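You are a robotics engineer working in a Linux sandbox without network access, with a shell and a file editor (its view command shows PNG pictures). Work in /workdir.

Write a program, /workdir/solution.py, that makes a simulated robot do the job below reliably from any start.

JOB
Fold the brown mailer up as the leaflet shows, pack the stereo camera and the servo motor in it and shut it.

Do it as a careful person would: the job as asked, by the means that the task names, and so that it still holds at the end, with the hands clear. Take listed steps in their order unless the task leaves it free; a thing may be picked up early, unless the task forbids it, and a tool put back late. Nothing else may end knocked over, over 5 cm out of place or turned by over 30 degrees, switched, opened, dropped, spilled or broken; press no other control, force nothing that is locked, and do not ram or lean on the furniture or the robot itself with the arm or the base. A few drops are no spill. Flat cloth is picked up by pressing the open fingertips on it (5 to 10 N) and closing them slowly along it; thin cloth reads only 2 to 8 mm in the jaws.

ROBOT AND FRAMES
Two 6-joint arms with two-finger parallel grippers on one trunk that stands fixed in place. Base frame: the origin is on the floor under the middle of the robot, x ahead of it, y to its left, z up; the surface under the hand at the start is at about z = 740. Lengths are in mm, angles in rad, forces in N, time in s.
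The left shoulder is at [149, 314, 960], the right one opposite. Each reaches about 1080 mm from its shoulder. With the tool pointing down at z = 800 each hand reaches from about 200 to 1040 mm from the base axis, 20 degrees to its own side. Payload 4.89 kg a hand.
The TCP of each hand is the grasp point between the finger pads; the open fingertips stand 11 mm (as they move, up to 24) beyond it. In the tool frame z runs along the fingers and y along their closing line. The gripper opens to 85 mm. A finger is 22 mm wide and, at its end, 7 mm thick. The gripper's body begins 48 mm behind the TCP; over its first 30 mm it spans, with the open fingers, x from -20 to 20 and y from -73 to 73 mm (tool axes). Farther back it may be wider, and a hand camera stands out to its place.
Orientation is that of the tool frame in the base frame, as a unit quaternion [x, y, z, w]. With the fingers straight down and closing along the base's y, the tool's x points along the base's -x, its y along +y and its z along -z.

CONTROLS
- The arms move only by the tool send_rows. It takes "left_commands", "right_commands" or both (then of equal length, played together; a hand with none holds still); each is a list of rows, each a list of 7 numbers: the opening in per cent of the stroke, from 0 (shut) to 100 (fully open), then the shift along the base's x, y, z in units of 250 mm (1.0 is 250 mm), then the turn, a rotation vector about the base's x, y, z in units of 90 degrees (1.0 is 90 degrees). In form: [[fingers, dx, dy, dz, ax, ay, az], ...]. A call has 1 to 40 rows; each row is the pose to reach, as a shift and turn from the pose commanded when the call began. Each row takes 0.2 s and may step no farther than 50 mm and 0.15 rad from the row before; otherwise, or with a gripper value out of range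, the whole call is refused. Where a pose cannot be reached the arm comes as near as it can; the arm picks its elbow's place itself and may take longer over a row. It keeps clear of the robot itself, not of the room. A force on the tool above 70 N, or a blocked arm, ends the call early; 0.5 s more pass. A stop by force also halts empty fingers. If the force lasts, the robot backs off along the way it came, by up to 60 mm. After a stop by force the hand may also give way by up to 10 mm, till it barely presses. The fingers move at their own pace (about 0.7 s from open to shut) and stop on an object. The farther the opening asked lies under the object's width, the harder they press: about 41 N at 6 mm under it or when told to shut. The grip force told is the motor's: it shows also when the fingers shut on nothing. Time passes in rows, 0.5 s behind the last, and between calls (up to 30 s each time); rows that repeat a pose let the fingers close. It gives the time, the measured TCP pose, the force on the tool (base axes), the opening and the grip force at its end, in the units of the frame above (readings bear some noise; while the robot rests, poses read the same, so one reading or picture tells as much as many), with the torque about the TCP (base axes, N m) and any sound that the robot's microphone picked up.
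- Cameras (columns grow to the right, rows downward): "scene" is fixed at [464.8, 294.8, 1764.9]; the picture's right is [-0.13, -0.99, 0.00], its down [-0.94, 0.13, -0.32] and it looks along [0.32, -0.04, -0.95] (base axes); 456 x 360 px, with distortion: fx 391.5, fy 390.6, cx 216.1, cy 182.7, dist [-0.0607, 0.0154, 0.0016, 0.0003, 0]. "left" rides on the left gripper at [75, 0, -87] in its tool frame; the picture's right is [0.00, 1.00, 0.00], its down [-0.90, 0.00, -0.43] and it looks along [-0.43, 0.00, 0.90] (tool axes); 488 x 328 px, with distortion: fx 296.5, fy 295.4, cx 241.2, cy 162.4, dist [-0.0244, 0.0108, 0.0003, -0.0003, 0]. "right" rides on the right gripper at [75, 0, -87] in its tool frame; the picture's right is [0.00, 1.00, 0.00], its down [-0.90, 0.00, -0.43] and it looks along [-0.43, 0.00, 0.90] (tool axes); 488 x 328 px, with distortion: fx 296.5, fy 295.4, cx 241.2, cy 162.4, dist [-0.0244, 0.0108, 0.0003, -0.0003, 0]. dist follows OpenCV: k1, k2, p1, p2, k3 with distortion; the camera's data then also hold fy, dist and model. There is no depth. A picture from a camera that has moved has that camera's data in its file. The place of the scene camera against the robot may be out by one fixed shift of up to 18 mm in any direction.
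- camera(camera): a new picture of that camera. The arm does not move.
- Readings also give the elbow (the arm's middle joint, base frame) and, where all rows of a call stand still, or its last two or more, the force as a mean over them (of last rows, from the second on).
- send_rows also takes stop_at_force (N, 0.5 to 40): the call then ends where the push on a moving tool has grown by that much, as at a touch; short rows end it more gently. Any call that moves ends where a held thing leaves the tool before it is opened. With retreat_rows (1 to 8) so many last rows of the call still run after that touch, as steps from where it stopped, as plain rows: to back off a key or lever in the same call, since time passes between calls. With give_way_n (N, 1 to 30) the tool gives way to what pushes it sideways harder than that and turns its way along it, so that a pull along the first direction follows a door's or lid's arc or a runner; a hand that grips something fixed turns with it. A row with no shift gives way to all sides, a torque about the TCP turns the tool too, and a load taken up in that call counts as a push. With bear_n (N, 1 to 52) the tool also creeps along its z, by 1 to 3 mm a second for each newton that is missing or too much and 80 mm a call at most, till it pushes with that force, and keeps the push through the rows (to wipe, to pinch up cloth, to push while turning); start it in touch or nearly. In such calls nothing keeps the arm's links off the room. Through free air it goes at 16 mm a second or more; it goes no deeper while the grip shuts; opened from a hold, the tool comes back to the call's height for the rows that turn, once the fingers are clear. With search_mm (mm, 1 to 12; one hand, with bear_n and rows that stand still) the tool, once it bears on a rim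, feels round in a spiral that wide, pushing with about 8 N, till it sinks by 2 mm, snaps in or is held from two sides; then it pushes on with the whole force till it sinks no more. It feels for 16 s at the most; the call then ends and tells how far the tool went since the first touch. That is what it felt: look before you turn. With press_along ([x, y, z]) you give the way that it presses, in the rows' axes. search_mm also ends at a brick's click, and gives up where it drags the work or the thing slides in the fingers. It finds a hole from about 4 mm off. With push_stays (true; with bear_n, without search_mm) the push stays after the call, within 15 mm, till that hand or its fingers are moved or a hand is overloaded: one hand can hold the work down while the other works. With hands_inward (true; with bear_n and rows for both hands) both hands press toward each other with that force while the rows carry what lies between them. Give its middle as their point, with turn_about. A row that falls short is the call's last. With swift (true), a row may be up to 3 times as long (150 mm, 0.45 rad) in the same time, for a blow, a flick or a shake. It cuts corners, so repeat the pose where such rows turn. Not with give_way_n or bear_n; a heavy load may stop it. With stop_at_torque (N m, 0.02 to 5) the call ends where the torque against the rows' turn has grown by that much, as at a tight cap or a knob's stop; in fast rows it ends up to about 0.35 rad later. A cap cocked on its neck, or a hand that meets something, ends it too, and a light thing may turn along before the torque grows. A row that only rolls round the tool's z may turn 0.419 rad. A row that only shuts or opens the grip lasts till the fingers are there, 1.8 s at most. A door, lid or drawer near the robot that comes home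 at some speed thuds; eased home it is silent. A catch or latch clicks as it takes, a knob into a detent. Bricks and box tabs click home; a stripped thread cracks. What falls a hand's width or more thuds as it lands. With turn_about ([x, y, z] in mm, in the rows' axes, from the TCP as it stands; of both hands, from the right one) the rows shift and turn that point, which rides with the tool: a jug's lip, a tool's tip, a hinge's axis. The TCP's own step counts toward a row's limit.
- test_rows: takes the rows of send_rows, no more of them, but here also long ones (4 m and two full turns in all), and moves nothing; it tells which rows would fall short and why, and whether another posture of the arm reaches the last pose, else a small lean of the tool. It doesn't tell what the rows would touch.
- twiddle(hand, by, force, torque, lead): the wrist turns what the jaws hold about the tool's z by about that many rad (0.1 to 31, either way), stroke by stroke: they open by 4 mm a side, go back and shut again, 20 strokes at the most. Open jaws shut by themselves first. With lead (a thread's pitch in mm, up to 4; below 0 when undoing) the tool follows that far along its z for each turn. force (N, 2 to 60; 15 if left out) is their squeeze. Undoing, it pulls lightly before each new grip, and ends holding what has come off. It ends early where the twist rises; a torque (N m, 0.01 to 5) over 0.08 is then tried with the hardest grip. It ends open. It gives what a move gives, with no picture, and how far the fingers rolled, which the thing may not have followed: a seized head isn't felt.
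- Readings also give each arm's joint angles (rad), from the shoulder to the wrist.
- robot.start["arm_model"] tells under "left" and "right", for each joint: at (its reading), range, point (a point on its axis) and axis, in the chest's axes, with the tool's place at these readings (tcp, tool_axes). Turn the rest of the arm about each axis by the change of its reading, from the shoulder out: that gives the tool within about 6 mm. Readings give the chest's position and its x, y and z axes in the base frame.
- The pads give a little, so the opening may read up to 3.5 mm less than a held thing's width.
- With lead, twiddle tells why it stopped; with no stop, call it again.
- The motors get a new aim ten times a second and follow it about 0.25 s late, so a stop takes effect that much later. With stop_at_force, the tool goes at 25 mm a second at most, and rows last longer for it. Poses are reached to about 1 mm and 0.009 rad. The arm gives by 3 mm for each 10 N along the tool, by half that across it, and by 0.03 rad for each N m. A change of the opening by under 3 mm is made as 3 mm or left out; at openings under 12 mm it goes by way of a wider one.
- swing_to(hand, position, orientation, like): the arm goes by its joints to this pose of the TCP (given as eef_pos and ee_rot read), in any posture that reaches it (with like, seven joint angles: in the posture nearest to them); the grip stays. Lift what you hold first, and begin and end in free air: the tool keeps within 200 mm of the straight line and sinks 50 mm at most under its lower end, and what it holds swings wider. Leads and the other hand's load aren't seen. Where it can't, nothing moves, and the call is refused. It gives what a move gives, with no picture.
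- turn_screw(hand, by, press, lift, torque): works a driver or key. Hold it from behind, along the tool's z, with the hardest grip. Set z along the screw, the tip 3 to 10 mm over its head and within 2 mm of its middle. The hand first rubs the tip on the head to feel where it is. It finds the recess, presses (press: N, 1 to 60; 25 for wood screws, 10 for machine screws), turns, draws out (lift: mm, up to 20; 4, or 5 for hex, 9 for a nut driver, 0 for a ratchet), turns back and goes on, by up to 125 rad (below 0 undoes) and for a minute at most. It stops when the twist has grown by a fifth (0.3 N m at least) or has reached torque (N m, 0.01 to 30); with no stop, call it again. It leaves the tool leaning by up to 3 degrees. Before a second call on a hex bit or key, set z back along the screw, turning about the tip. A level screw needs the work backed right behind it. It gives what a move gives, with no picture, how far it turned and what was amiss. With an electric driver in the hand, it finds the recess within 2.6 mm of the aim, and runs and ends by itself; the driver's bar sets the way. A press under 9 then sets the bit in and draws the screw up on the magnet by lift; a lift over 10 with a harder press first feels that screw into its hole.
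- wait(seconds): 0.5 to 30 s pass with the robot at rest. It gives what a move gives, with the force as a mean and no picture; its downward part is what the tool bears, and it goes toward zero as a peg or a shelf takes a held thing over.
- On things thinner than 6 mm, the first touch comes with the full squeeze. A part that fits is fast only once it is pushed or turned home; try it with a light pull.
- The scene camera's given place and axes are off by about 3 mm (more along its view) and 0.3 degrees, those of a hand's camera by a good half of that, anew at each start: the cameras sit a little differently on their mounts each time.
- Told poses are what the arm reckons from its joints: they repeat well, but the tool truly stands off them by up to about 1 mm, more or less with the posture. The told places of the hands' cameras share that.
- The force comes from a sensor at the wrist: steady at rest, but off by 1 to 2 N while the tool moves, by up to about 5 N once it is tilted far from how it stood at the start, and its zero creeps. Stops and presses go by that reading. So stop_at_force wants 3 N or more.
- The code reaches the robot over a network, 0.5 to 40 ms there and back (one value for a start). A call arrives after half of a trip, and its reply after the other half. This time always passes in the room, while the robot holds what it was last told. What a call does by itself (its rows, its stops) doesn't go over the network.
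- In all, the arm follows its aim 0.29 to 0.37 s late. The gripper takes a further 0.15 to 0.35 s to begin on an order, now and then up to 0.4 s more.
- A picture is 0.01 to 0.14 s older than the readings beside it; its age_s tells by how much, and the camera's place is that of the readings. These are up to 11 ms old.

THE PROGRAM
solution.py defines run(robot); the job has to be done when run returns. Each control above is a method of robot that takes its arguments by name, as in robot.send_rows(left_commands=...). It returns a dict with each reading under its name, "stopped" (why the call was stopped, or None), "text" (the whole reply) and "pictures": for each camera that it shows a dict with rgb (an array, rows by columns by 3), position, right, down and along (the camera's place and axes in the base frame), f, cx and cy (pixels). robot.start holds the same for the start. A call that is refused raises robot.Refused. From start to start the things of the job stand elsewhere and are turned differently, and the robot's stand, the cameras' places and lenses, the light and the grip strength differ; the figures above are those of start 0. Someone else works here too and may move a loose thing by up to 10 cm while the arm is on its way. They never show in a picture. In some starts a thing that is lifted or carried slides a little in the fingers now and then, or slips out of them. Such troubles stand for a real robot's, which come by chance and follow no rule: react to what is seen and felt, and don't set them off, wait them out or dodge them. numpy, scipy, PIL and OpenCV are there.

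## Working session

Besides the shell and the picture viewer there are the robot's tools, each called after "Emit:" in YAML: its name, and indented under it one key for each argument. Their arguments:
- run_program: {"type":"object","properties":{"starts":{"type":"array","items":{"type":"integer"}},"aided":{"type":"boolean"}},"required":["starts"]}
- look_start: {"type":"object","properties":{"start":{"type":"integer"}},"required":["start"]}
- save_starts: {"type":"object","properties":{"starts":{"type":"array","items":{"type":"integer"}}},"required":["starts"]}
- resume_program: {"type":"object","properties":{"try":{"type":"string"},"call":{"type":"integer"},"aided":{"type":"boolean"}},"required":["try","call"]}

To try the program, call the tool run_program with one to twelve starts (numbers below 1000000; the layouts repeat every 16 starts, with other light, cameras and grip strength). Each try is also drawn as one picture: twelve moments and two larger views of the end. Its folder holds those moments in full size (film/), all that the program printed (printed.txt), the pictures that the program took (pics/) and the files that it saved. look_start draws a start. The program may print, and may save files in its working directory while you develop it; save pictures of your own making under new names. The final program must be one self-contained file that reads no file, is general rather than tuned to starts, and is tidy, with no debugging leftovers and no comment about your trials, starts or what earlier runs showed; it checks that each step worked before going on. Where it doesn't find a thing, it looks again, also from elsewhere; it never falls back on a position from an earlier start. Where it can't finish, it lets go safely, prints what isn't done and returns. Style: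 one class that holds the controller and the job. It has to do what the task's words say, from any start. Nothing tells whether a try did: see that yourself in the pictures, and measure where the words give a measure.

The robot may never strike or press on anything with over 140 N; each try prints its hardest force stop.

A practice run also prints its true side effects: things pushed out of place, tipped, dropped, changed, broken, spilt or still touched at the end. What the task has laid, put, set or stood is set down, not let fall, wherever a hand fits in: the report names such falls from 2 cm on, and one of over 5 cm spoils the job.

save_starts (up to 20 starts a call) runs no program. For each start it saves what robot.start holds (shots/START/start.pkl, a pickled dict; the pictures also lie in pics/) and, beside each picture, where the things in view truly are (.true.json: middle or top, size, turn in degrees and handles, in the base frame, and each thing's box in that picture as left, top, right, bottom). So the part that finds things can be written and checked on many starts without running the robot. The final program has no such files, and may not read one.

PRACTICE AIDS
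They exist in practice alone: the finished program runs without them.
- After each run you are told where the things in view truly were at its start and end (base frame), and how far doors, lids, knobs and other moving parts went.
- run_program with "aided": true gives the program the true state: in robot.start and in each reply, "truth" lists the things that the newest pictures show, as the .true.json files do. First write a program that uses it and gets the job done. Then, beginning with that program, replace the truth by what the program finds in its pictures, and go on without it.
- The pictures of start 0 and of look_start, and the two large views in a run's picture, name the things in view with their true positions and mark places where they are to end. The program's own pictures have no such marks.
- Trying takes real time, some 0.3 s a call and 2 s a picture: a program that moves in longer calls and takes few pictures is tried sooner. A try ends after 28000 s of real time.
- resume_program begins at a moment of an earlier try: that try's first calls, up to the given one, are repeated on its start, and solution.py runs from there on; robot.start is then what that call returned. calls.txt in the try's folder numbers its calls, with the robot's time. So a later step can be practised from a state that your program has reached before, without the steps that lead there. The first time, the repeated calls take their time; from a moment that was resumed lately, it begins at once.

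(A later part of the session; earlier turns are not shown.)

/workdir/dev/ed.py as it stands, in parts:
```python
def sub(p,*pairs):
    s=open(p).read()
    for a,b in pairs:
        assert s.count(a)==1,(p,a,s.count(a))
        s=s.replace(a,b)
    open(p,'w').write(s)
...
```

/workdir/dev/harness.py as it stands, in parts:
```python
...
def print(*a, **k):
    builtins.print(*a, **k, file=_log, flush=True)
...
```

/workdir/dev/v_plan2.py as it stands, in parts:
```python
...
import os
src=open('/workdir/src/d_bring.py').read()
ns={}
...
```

View /tmp/packed.png

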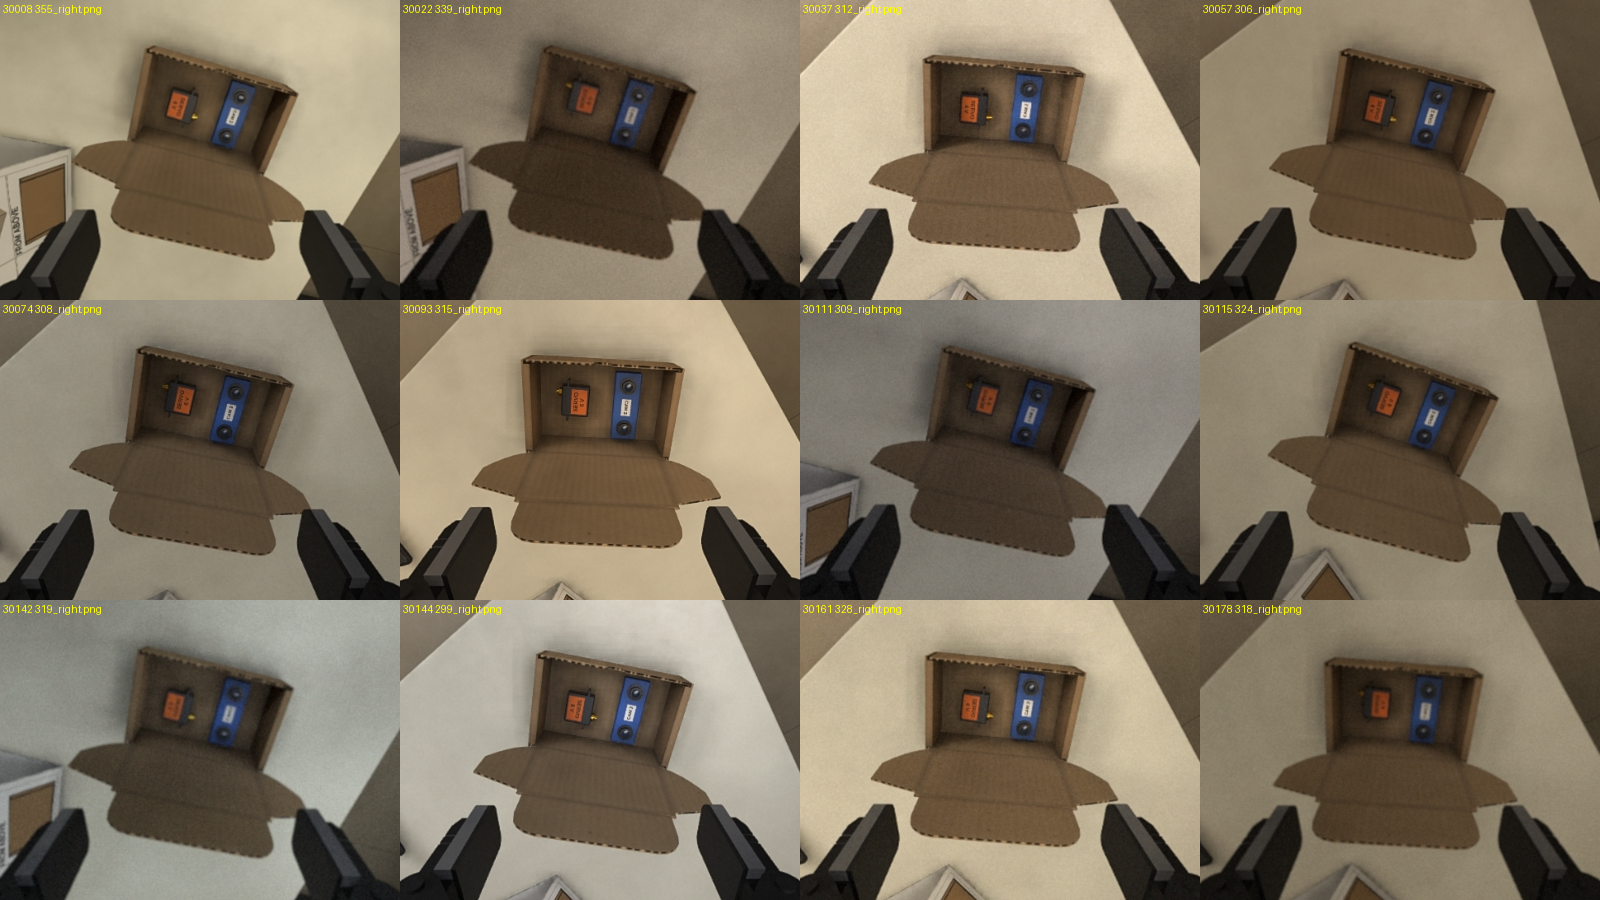

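```bash
cd /workdir && cat src/c_see.py src/d_bring.py
```

```text
    # ------------------------------------------------------------------ seeing

    def panel(self, name, folds=None):
        """Where the points of a panel of the flat blank stand, with the creases as they are or at `folds`."""
        if name is None:
            return self.box
        parent, point, axis = CREASES[name]
        return self.panel(parent, folds) @ spin(axis, {**self.folds, **(folds or {})}[name], point)

    def picture(self, camera):
        return self.prepared(camera, self.robot.camera(camera=camera)["pictures"][camera])

    def prepared(self, camera, shot):
        """A picture with the camera's pose, and with its colours given as multiples of the table's.  A camera's
        colour cast is taken from its first picture, in which the table is the large pale thing."""
        pose = shift(shot["position"])
        pose[:3, :3] = np.column_stack([shot["right"], shot["down"], shot["along"]])
        rgb = np.asarray(shot["rgb"], np.float32) + 2
        soft = cv2.blur(rgb, (5, 5)).reshape(-1, 3)
        if camera not in self.casts:
            pale = soft[soft.sum(1) >= np.percentile(soft.sum(1), 70)]
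            self.casts[camera] = np.median(pale / pale.mean(1, keepdims=True), axis=0)
        warmth, light = hues(soft / self.casts[camera])
        bare = np.abs(warmth) < 0.06
        exposure = max(np.percentile(light[bare], 80) if bare.mean() > 0.03 else 0, 0.9 * np.percentile(light, 80))
        return {**shot, "camera": camera, "pose": pose, "rgb": (rgb / self.casts[camera] / exposure).astype(np.float32)}

    def pixels(self, shot, points):
        local = apply(np.linalg.inv(shot["pose"] @ nudge(self.mounts[shot["camera"]])), points)
        x, y = (local[..., k] / np.maximum(local[..., 2], 10) for k in (0, 1))
        k1, k2, p1, p2, k3 = shot.get("dist", np.zeros(5))
        r2 = np.minimum(x * x + y * y, 1.5)
        radial = 1 + k1 * r2 + k2 * r2 ** 2 + k3 * r2 ** 3
        return np.stack([shot["cx"] + shot["f"] * (x * radial + 2 * p1 * x * y + p2 * (r2 + 2 * x * x)),
                         shot["cy"] + shot.get("fy", shot["f"]) * (y * radial + p1 * (r2 + 2 * y * y) + 2 * p2 * x * y)], -1)

    def sample(self, shot, pixels):
        """The colours at these pixels; black outside the picture."""
        return cv2.remap(shot["rgb"], np.clip(pixels, -9, 9999).astype(np.float32), None, cv2.INTER_LINEAR)

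    def plan_view(self, shot, corner, cells, cell, height=0.0):
        """The picture as seen from straight above: rows run along y and columns along x, from `corner`."""
        x, y = np.meshgrid(corner[0] + cell * np.arange(cells[0]), corner[1] + cell * np.arange(cells[1]))
        return self.sample(shot, self.pixels(shot, np.stack([x, y, np.full(x.shape, self.table + height)], -1)))

    def silhouette(self, shape, place):
        """A mask of the mailer; `place` turns points of the base frame into pixels of the mask."""
        mask = np.zeros(shape, np.uint8)
        for name, corners in OUTLINES.items():
            faces = place(apply(self.panel(name), np.vstack([corners + HALF_CARD * W, corners - HALF_CARD * W])))
            cv2.fillConvexPoly(mask, cv2.convexHull(np.round(np.clip(faces, -3000, 3000) * 8).astype(np.int32)), 1, shift=3)
        return mask

    def spot_mailer(self, shot):
        """Searches a whole picture for the mailer's silhouette and takes that as its rough pose."""
        warmth, light = hues(self.plan_view(shot, MAP_CORNER, MAP_CELLS, MAP_CELL))
        card = np.where(light > 0.2, np.clip((warmth - 0.2) / 0.12, -1, 1), 0).astype(np.float32)
        eye, start, half, best = shot["pose"][:3, 3], self.box, 290 // MAP_CELL, (-np.inf,)

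        def on_table(points):
            flat = eye[:2] + (points[:, :2] - eye[:2]) * (self.table - eye[2]) / (points[:, 2:] - eye[2])
            return (flat - start[:2, 3]) / MAP_CELL + half

        for yaw in range(0, 360, 3):
            self.box = shift(start[:3, 3]) @ spin(W, yaw)
            mask = self.silhouette((2 * half + 1,) * 2, on_table)
            pattern = (mask - 0.7 * (cv2.dilate(mask, np.ones((9, 9), np.uint8)) - mask)).astype(np.float32)
            score = cv2.filter2D(card, -1, pattern / np.abs(pattern).sum(), borderType=cv2.BORDER_CONSTANT)
            _, top, _, cell = cv2.minMaxLoc(score)
            best = max(best, (top, yaw, cell))
        top, yaw, cell = best
        self.box = shift(*(MAP_CORNER + MAP_CELL * np.array(cell)), self.table + HALF_CARD) @ spin(W, yaw) if top > 0.4 else start
        return top

    def find_edges(self, shot, reach):
        """Follows the silhouette that the mailer should have and looks up to `reach` mm to both sides of it for
        the step from card to table.  Gives the marks found on each panel, their pixels and the edges' normals."""
        mask = self.silhouette(shot["rgb"].shape[:2], lambda points: self.pixels(shot, points))
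        found, tried = {}, 0
        for name, (points, outward) in MARKS.items():
            pose = self.panel(name)
            at, ahead, above, outside = (self.pixels(shot, apply(pose, points + step))
                                         for step in (0, np.cross(W, outward), W, outward))
            normal = (ahead - at)[:, ::-1] * (1, -1)
            normal /= np.linalg.norm(normal, axis=1, keepdims=True) + 1e-9
            normal *= np.where(((outside - at) * normal).sum(1) < 0, -1, 1)[:, None]
            marks = points + HALF_CARD * np.sign(((above - at) * normal).sum(1))[:, None] * W
            at = self.pixels(shot, apply(pose, marks))
            scale = shot["f"] / np.linalg.norm(apply(pose, marks) - shot["pose"][:3, 3], axis=1)
            probe = np.round(at + 3 * normal).astype(int)
            keep = ((at > 5) & (at < np.array(mask.shape[::-1]) - 6)).all(1)
            keep[keep] = mask[probe[keep, 1], probe[keep, 0]] == 0
            if not keep.any():
                continue
            marks, at, normal = marks[keep], at[keep], normal[keep]
            span = max(2, reach * np.median(scale[keep]))
            offsets = np.arange(-int(2 * span) - 7, int(2 * span) + 8) / 2
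            lines = at[:, None] + offsets[:, None] * normal[:, None]
            colours = np.mean([self.sample(shot, lines + k * normal[:, None, ::-1] * (1, -1)) for k in (-1, 0, 1)], axis=0)
            warmth, light = hues(colours)
            clear = colours[..., 2] - 0.7 * colours[..., 0]
            rise = clear[:, 9:-5] - clear[:, 5:-9]
            valid = (warmth[:, :-14] > 0.2) & (warmth[:, 14:] < 0.12) & (light[:, :-14] > 0.08) & (light[:, 14:] > 0.4)
            peak = np.argmax(np.where(valid, rise, -1), axis=1)
            rows = np.flatnonzero(valid[np.arange(len(peak)), peak])
            tried += (light[:, len(offsets) // 2] > 0.25).sum()
            near = clear[rows[:, None], peak[rows, None] + 7 + np.arange(-5, 6)]
            share = np.clip((near - near[:, :1]) / np.maximum(near[:, -1:] - near[:, :1], 0.03), -0.2, 1.2)
            offset = offsets[peak[rows] + 7] + 2.75 - share.sum(1) / 2
            if len(rows):
                found[name] = marks[rows], at[rows] + offset[:, None] * normal[rows], normal[rows]
        return found, tried

    def fit_mailer(self, shots, play=4.0, calibrate=()):
        """Fits the mailer's pose and folds to its edges in the pictures, and the mounts of the cameras named in
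        `calibrate`.  `play` is how far the mailer may be off.  Gives the share and number of edges that fit."""
        box, folds, mounts = self.box, dict(self.folds), dict(self.mounts)
        spread = np.r_[play, play, play / 2, [1.3 if folds[name] in (0, 90) else 9 for name in CREASES],
                       np.ravel([[12] * 3 + [0.35] * 3 if camera == "scene" else [1.8] * 3 + [0.2] * 3 for camera in calibrate])]
        state = np.zeros(len(spread))

        def adopt(values):
            self.box = box @ nudge(np.r_[values[:2], 0, 0, 0, values[2]])
            self.folds = {name: folds[name] + change for name, change in zip(CREASES, values[3:])}
            for camera, change in zip(calibrate, values[3 + len(CREASES):].reshape(-1, 6)):
                self.mounts[camera] = mounts[camera] + change

        def misses(values):
            adopt(values)
            return np.concatenate([[]] + [((self.pixels(shot, apply(self.panel(name), marks)) - at) * normal).sum(1)
                                          for shot, (found, _) in zip(shots, edges) for name, (marks, at, normal) in found.items()])

        for reach in (3 * play + 4, 2 * play + 2, play + 2, 3, 2):
            adopt(state)
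            edges = [self.find_edges(shot, reach) for shot in shots]
            miss = misses(state)
            slope = np.column_stack([(misses(state + 0.05 * step) - miss) / 0.05 for step in np.eye(len(state))])
            step = np.zeros(len(state))
            for width in np.geomspace(reach, max(0.6, reach / 8), 12):
                weight = 1 / (1 + ((miss + slope @ step) / width) ** 2) ** 2 / max(1, width) ** 2
                information = slope.T @ (slope * weight[:, None]) + np.diag(spread ** -2.0)
                step = -np.linalg.solve(information, slope.T @ (weight * miss) + state / spread ** 2)
            state += step
        good = (np.abs(misses(state)) < 1.5).sum()
        doubt = np.sqrt(np.diag(np.linalg.inv(information)))
        self.seen = {name: self.folds[name] for name, error in zip(CREASES, doubt[3:]) if error < 4}
        self.folds = folds
        return good / max(1, sum(tried for _, tried in edges)), good

    def find_item(self, shot, name, near=None):
        """The pose of the stereo camera (a blue bar) or the servo (black, with an orange label), or None.
        Unless it is sought `near` a place, it has to lie by itself on the table."""
        corner, cells, cell = (MAP_CORNER, 3 * np.array(MAP_CELLS), MAP_CELL / 3) if near is None else (near[:2] - 160, (320, 320), 1)
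        colours = self.plan_view(shot, corner, cells, cell, 18 if name == SERVO else 10)
        warmth, light = hues(colours)
        green = colours[..., 1] / (colours[..., 0] + 1e-3)
        orange = (warmth > 0.55) & (green > 0.44) & (green < 0.72) & (light > 0.25)
        mask = orange if name == SERVO else (warmth < -0.55) & (light > 0.06)

        def shades(pose, points):
            return hues(self.sample(shot, self.pixels(shot, apply(pose, points))))

        best = (0.9, None)
        for blob in blobs(cv2.morphologyEx(mask.astype(np.uint8), cv2.MORPH_CLOSE, disc(3 / cell))):
            middle, sides, angle = cv2.minAreaRect(blob)
            misfit = np.abs(np.log((np.sort(sides)[::-1] + 1) * cell / ((33, 21) if name == SERVO else (92, 38)))).max()
            if misfit > 0.6:
                continue
            pose = shift(*(corner + cell * np.array(middle)), self.table) @ spin(W, angle + 90 * (sides[0] < sides[1]))
            if name == SERVO:
                warmth, light = shades(pose, [[(u, s * v, 12) for u in range(-14, 15, 2) for v in range(13, 24)] for s in (1, -1)])
                pose = pose @ spin(W, 180 * np.argmin((light + np.clip(warmth, 0, 0.5)).mean(1))) @ shift(8.5 * V)
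                misfit += max(0, 0.5 - (light < 0.45).mean(1).max())
            if near is None:
                half = ITEM_OUTLINES[name][0] + 25
                warmth, light = shades(pose, [[(half[0] * cos(turn), half[1] * sin(turn), 0) for turn in range(0, 360, 10)]])
                misfit += 1.2 * np.mean((light < 0.5) | (warmth < -0.1) | (warmth > 0.4))
            best = (misfit, pose) if misfit < best[0] else best
        return best[1]

    def map_table(self, shots):
        """Maps how far each place is from the table's edge, from other things on it and from tall things."""
        ours = self.silhouette(MAP_CELLS[::-1], lambda points: (points[:, :2] - MAP_CORNER) / MAP_CELL)
        for name, pose in self.items.items():
            cv2.fillConvexPoly(ours, np.round((apply(pose, ITEM_OUTLINES[name])[:, :2] - MAP_CORNER) / MAP_CELL).astype(np.int32), 1)
        ours, (smooth, bare, lit) = cv2.dilate(ours, disc(4)), np.zeros((3, *ours.shape), np.uint8)
        for shot in shots:
            warmth, light = hues(cv2.GaussianBlur(self.plan_view(shot, MAP_CORNER, MAP_CELLS, MAP_CELL), (0, 0), 0.6))
            even = cv2.morphologyEx(light, cv2.MORPH_GRADIENT, disc(1)) < 0.085
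            for mask, least, tint in ((smooth, 0.3, 0.5), (bare, 0.33, 0.085), (lit, 0.57, 0.085)):
                mask |= cv2.morphologyEx((even & (light > least) & (np.abs(warmth) < tint)) | ours, cv2.MORPH_OPEN, disc(6))
        lit &= cv2.drawContours(np.zeros_like(lit), [max(blobs(lit), key=cv2.contourArea)], 0, 1, -1) & (1 - ours)
        top = cv2.dilate(hull(trimmed(trimmed(lit, smooth > bare), smooth > bare)), disc(1))
        things = cv2.morphologyEx(cv2.erode(top, disc(3)) & (1 - cv2.dilate(bare, disc(1))), cv2.MORPH_OPEN, disc(2))
        large = [blob for blob in blobs(things) if cv2.contourArea(blob) * MAP_CELL ** 2 > 25000]
        tall = cv2.drawContours(np.zeros_like(bare), large, -1, 1, -1)
        for name, free in (("edge", top), ("things", 1 - things), ("tall", 1 - tall)):
            inside, outside = (cv2.distanceTransform(mask, cv2.DIST_L2, 5) for mask in (free, 1 - free))
            self.maps[name] = MAP_CELL * (inside - outside).clip(-200, 200)

    def room(self, kind, points):
        cells = np.clip(np.round((np.asarray(points)[..., :2] - MAP_CORNER) / MAP_CELL), 0, np.array(MAP_CELLS) - 1).astype(int)
        return self.maps[kind][cells[..., 1], cells[..., 0]]

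    def look_down(self, hand, target, azimuth, height=400):
        """A picture of a place on the table from above, with the camera on the side `azimuth` of it."""
        side = level(azimuth)
        self.fly(hand, frame(np.r_[target[:2], self.table + height - 98] + (0.36 * height - 75) * side, -W, side), OPEN)
        return self.picture(hand)

    def view_mailer(self, hand, turn=0):
        """A picture of the mailer from above, from the shoulder's side of it or `turn` degrees round from there."""
        middle = apply(self.box, 45 * V)
        home = np.array(self.arms[hand]["point"][0]) + self.now["chest position"] - middle
        return self.look_down(hand, middle, np.degrees(np.arctan2(home[1], home[0])) + turn * SIDE[hand])

    def sight(self, shot, play=3.0):
        """Corrects the mailer's pose by a picture.  Tells whether the picture shows it about where it should be."""
        box = self.box
        share, count = self.fit_mailer([shot], play)
        if share < 0.5 or count < 22:
            self.box, self.seen = box, {}
        return bool(self.seen)

    def find_mailer(self, hand):
        """Measures the mailer's pose from above; where it isn't there, the scene camera looks for it first."""
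        for turn in (-30, 30, -30):
            shot = self.view_mailer(hand, turn)
            if self.sight(shot, 7):
                return shot
            self.park(hand)
            scene = self.picture("scene")
            self.spot_mailer(scene)
            self.sight(scene, 5)
        raise RuntimeError("the mailer isn't to be found")

    def mailer_moved(self):
        """Whether the scene camera shows the mailer a little way from where it was.  If so, that is its new pose."""
        box, scene = self.box, self.picture("scene")
        self.spot_mailer(scene)
        off = np.linalg.inv(box) @ self.box
        if 18 < np.linalg.norm(off[:2, 3]) < 160 and abs(heading(off)) < 50:
            self.sight(scene, 5)
            return True
        self.box = box
        return False

    def calibrate(self, hand, play):
        """Looks at the blank from two sides, which tells its pose and how the hand's camera sits on its mount."""
        shots = [self.view_mailer(hand, turn) for turn in (55, -55)]
        self.mounts[hand] = np.zeros(6)
        share, count = self.fit_mailer(shots, play, [hand])
        if share > 0.6 and count > 150 and np.abs(self.mounts[hand][:3]).max() < 7:
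            return True
        self.mounts[hand] = np.zeros(6)
        return False

    def survey(self):
        """Finds the blank and the two items, sets the scene camera right by the hand's, and maps the table."""
        for place in 2 * LOOKOUTS[1:]:
            self.park(*HANDS)
            scene = self.picture("scene")
            near = self.look_down("left", LOOKOUTS[0], 110)
            if self.spot_mailer(scene) < 0.4 and self.spot_mailer(self.look_down("left", place, 180)) < 0.4:
                continue
            self.fit_mailer([scene], 5)
            rough = self.box
            if self.calibrate("left", 10) and np.linalg.norm((self.box - rough)[:3, 3]) < 32:
                break
        else:
            raise RuntimeError("the blank isn't to be found")
        self.mounts["scene"][:3] += (self.box - rough)[:3, 3] @ scene["pose"][:3, :3]
        self.fit_mailer([scene], 1, ["scene"])
        self.note_items(near, scene)
        self.map_table([scene, near])

    def note_items(self, *shots):
        for name in ITEM_OUTLINES:
            for shot in shots:
                pose = self.find_item(shot, name)
                if pose is not None:
                    self.items[name] = pose

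    # ------------------------------------------------------------------ bringing the blank near

    def work_spot(self):
        """A place in front of the robot where the blank lies squarely on the table, with room for both hands."""
        fingers = [(s * u, v, 0) for s in (-1, 1) for u, v in ((228, 0), (150, 77), (42, -132))]

        def cost(spot):
            rim = apply(spot, RIM)
            return (np.maximum(0, 12 - self.room("edge", apply(spot, fingers))).sum()
                    + 2 * max(0, 40 - self.room("edge", apply(spot, SERVO_PLACE)))
                    + max(0, -self.room("edge", rim).min()) / 2 + 2 * max(0, 40 - self.room("things", rim).min())
                    + np.linalg.norm(spot[:2, 3] - (420, 0)) / 15)

        return min((placed(x, y, self.table + HALF_CARD, -90) for x in range(400, 640, 5) for y in range(-80, 101, 5)), key=cost)

    def plan_slide(self, goal, turn):
        """The poses by which the blank slides to `goal` while it turns by `turn`, and what speaks against them."""
        start, parts = self.box, np.linspace(0, 1, SLIDE_POSES)
        bulges = np.stack([np.sin(k * np.pi * parts) / k for k in (1, 2, 3)], 1)
        first, last = np.r_[start[:2, 3], heading(start)], np.r_[goal[:2, 3], heading(start) + turn]
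        straight = first + parts[:, None] * (last - first)
        items = [apply(pose, ITEM_OUTLINES[name] * (0.7, 0, 0))[:2, :2] for name, pose in self.items.items()]

        def clearance(points):
            room = self.room("things", points)
            for name, ends in zip(self.items, items):
                room = np.minimum(room, np.linalg.norm(points[..., None, :] - ends, axis=-1).min(-1) - ITEM_OUTLINES[name][0, 1])
            return room

        def costs(weights):
            paths = straight + bulges @ weights
            rim_and_middle = np.r_[RIM[:, 0] + 1j * RIM[:, 1], 45j]
            turned = np.exp(1j * np.radians(paths[..., 2:])) * rim_and_middle + paths[..., :1] + 1j * paths[..., 1:2]
            points = np.stack([turned.real, turned.imag], -1)
            edge, length = self.room("edge", points), np.linalg.norm(np.diff(paths, axis=1) * (1, 1, 3), axis=-1).sum(1)
            return ((np.maximum(0, 28 - clearance(points).min(-1)) ** 2).sum(1) / 40 + np.maximum(0, 80 - edge[..., -1]).sum(1)
                    + np.maximum(0, -edge).mean(-1).sum(1) / 4 + length / 15)

        random, mean, spread = np.random.default_rng(0), np.zeros((3, 3)), np.tile([70.0, 70, 25], (3, 1))
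        for _ in range(9):
            guesses = mean + spread * random.standard_normal((60, 3, 3))
            best = guesses[np.argsort(costs(guesses))[:10]]
            mean, spread = best.mean(0), 0.3 * spread + 0.7 * best.std(0)
        return [placed(x, y, start[2, 3], yaw) for x, y, yaw in straight + bulges @ mean], costs(mean[None])[0]

    def handles(self, hand, failed):
        """The ways to slide the blank by a flap, best first: what speaks against each, the flap, the camera's sides
        for starting and for holding it, and the blank's poses.  `failed` lists the flaps tried in vain."""
        turn = wrapped(heading(self.spot) - heading(self.box))
        slides = [self.plan_slide(self.spot, angle) for angle in (turn, turn - 360 * np.sign(turn)) if abs(angle) < 250]
        choices = []
        for name in ("left inner", "right inner", "left wing", "right wing"):
            crease, out, length = flap(name)

            def holding(fold, reach, side):
                up = cos(fold) * out + sin(fold) * W
                return frame(crease + reach * up, -up, side * V)

            def starting(side):
                flat = frame(crease + 28 * out - 10 * W, -W, side * V)
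                arc = self.hazards(hand, [self.box @ spin(np.cross(out, W), fold, crease) @ flat for fold in range(0, 56, 11)])
                return sum(hazard for hazard, _ in arc) / 3 if len(arc) == 6 else np.inf

            fingers = apply(self.box, [crease + (length + ahead) * out for ahead in (10, 35)])
            cost = 3 * np.maximum(0, 25 - self.room("things", fingers)).sum() + 25 * failed.count(name) ** 2
            for pose in self.items.values():
                cost += 3 * np.maximum(0, 62 - np.linalg.norm((fingers - pose[:3, 3])[:, :2], axis=1)).sum()
            starts = {side: 0 for side in (-1, 1)}
            if self.folds[name] < STARTED:
                cost += 30 + 150 * ("wing" in name) + 10 * max(0, 12 - self.room("edge", apply(self.box, crease - 5 * out)))
                starts = {side: starting(side) for side in starts}
            for side in (-1, 1):
                start, start_side = min((hazard + 10 * (other != side), other) for other, hazard in starts.items())
                scoop = [self.box @ holding(fold, reach, side)
                         for fold, reach in ((43, length + 45), (43, length - 25), (59, length - 11))]
                for way, slide in slides if np.isfinite(start) else ():
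                    along = self.hazards(hand, scoop + [pose @ holding(75, length - 11, side) for pose in way[::2]])
                    ends = {2 * (count - len(scoop)) - 1: sum(hazard for hazard, _ in along[:count]) + 4 * abs(roll)
                            for count, (_, roll) in enumerate(along, 1) if count >= len(scoop) + 5}
                    part = min(ends.keys() - {SLIDE_POSES}, key=lambda end: ends[end] - 4 * end, default=None)
                    choices += [(cost + start + slide + ends[end] + 20 * (end < SLIDE_POSES), name, start_side * V, side * V, way[:end])
                                for end in (part, SLIDE_POSES) if end in ends]
        return sorted(choices, key=lambda choice: choice[0])

    def choose_handle(self, hand, failed):
        """The best way to slide the blank.  One that ends early, for a new grip, is judged with its sequel."""
        box, folds, best = self.box, self.folds, (np.inf,)
        for cost, name, start_side, side, way in self.handles(hand, failed):
            if cost < best[0] and len(way) < SLIDE_POSES:
                self.box, self.folds = way[-1], {**folds, name: 36}
                cost += min([500] + [rest + 150 * (len(sequel) < SLIDE_POSES) for rest, *_, sequel in self.handles(hand, failed)])
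            best = (cost, name, start_side, side, way) if cost < best[0] else best
        self.box, self.folds = box, folds
        if np.isinf(best[0]):
            raise RuntimeError("no flap of the blank is within reach")
        return best

    def slide_blank(self, hand, name, grasp, way):
        """The flap's spring sends the blank a little away from the hand as it lets go; the way allows for that."""
        self.bend(hand, name, grasp, {name: 75})
        handle, kick = np.linalg.inv(self.box) @ self.panel(name) @ grasp, 8 * flap(name)[1]
        self.move({hand: [(pose @ shift(part * kick) @ handle, 0) for pose, part in zip(way, np.linspace(0, 1, len(way)))]},
                  step=16, turn=3.5, carrying=True)
        reached = self.tips(hand) @ np.linalg.inv(handle)
        self.box = placed(*reached[:2, 3], self.table + HALF_CARD, heading(reached))
        if self.hazard(hand, self.panel(name, {name: 58}) @ grasp) < 10:
            self.bend(hand, name, grasp, {name: 58})
        self.grip(hand, 30)
        self.move({hand: [(shift(70 * W) @ self.tips(hand), 30)]})
        self.box, self.folds[name] = self.box @ shift(-kick), 36

    def bring_blank(self):
        """Takes the blank by a flap and slides it to the work spot."""
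        hand, failed = "left", []
        for attempt in range(9):
            off = np.linalg.inv(self.spot) @ self.box
            if np.linalg.norm(off[:2, 3]) < 12 + 3 * attempt and abs(heading(off)) < 6:
                return
            _, name, start_side, side, way = self.choose_handle(hand, failed)
            grasp = self.scoop(hand, name, side) if self.folds[name] >= STARTED or self.tip_up(hand, name, start_side) else None
            if grasp is None:
                failed.append(name)
            else:
                self.slide_blank(hand, name, grasp, way)
            self.find_mailer(hand)
            self.folds[name] = self.seen.get(name, self.folds[name]) if self.folds[name] else 0.0
        raise RuntimeError("the blank doesn't come along")
```

```bash
cd /workdir && sed -n 730p solution.py && python3 - <<'EOF'
exec(open('/workdir/dev/ed.py').read())
sub('/workdir/src/d_bring.py',('''                    choices += [(cost + start + slide + ends[end] + 20 * (end < SLIDE_POSES), name, start_side * V, side * V, way[:end])
                                for end in (part, SLIDE_POSES) if end in ends]''',
'''                    choices += [(cost + start + slide + ends[end] + 20 * (end < SLIDE_POSES),
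                                 name, start_side * V, side * V, way[:end]) for end in (part, SLIDE_POSES) if end in ends]'''))
EOF
python3 dev/build.py && cp solution.py dev/final_089.py && python3 - <<'EOF'
import ast,re
a,b=(ast.dump(ast.parse(open(f).read())) for f in ('/workdir/dev/final_088.py','/workdir/solution.py')); print('same code:',a==b)
src=open('/workdir/solution.py').read(); t=ast.parse(src)
names=[n.name for n in ast.walk(t) if isinstance(n,ast.FunctionDef)]+[x.id for n in t.body if isinstance(n,ast.Assign) for x in ast.walk(n.targets[0]) if isinstance(x,ast.Name)]
print('unused:',[n for n in names if len(re.findall(r'\b'+n+r'\b',src))<2]); print(max(map(len,src.split('\n'))), re.findall(r'open\(|truth|pickle|print\(',src))
EOF
grep -n "#" solution.py | grep -v -- "------"
```

```text
                    choices += [(cost + start + slide + ends[end] + 20 * (end < SLIDE_POSES), name, start_side * V, side * V, way[:end])
same code: True
unused: ['__init__']
134 ['print(', 'print(']
```

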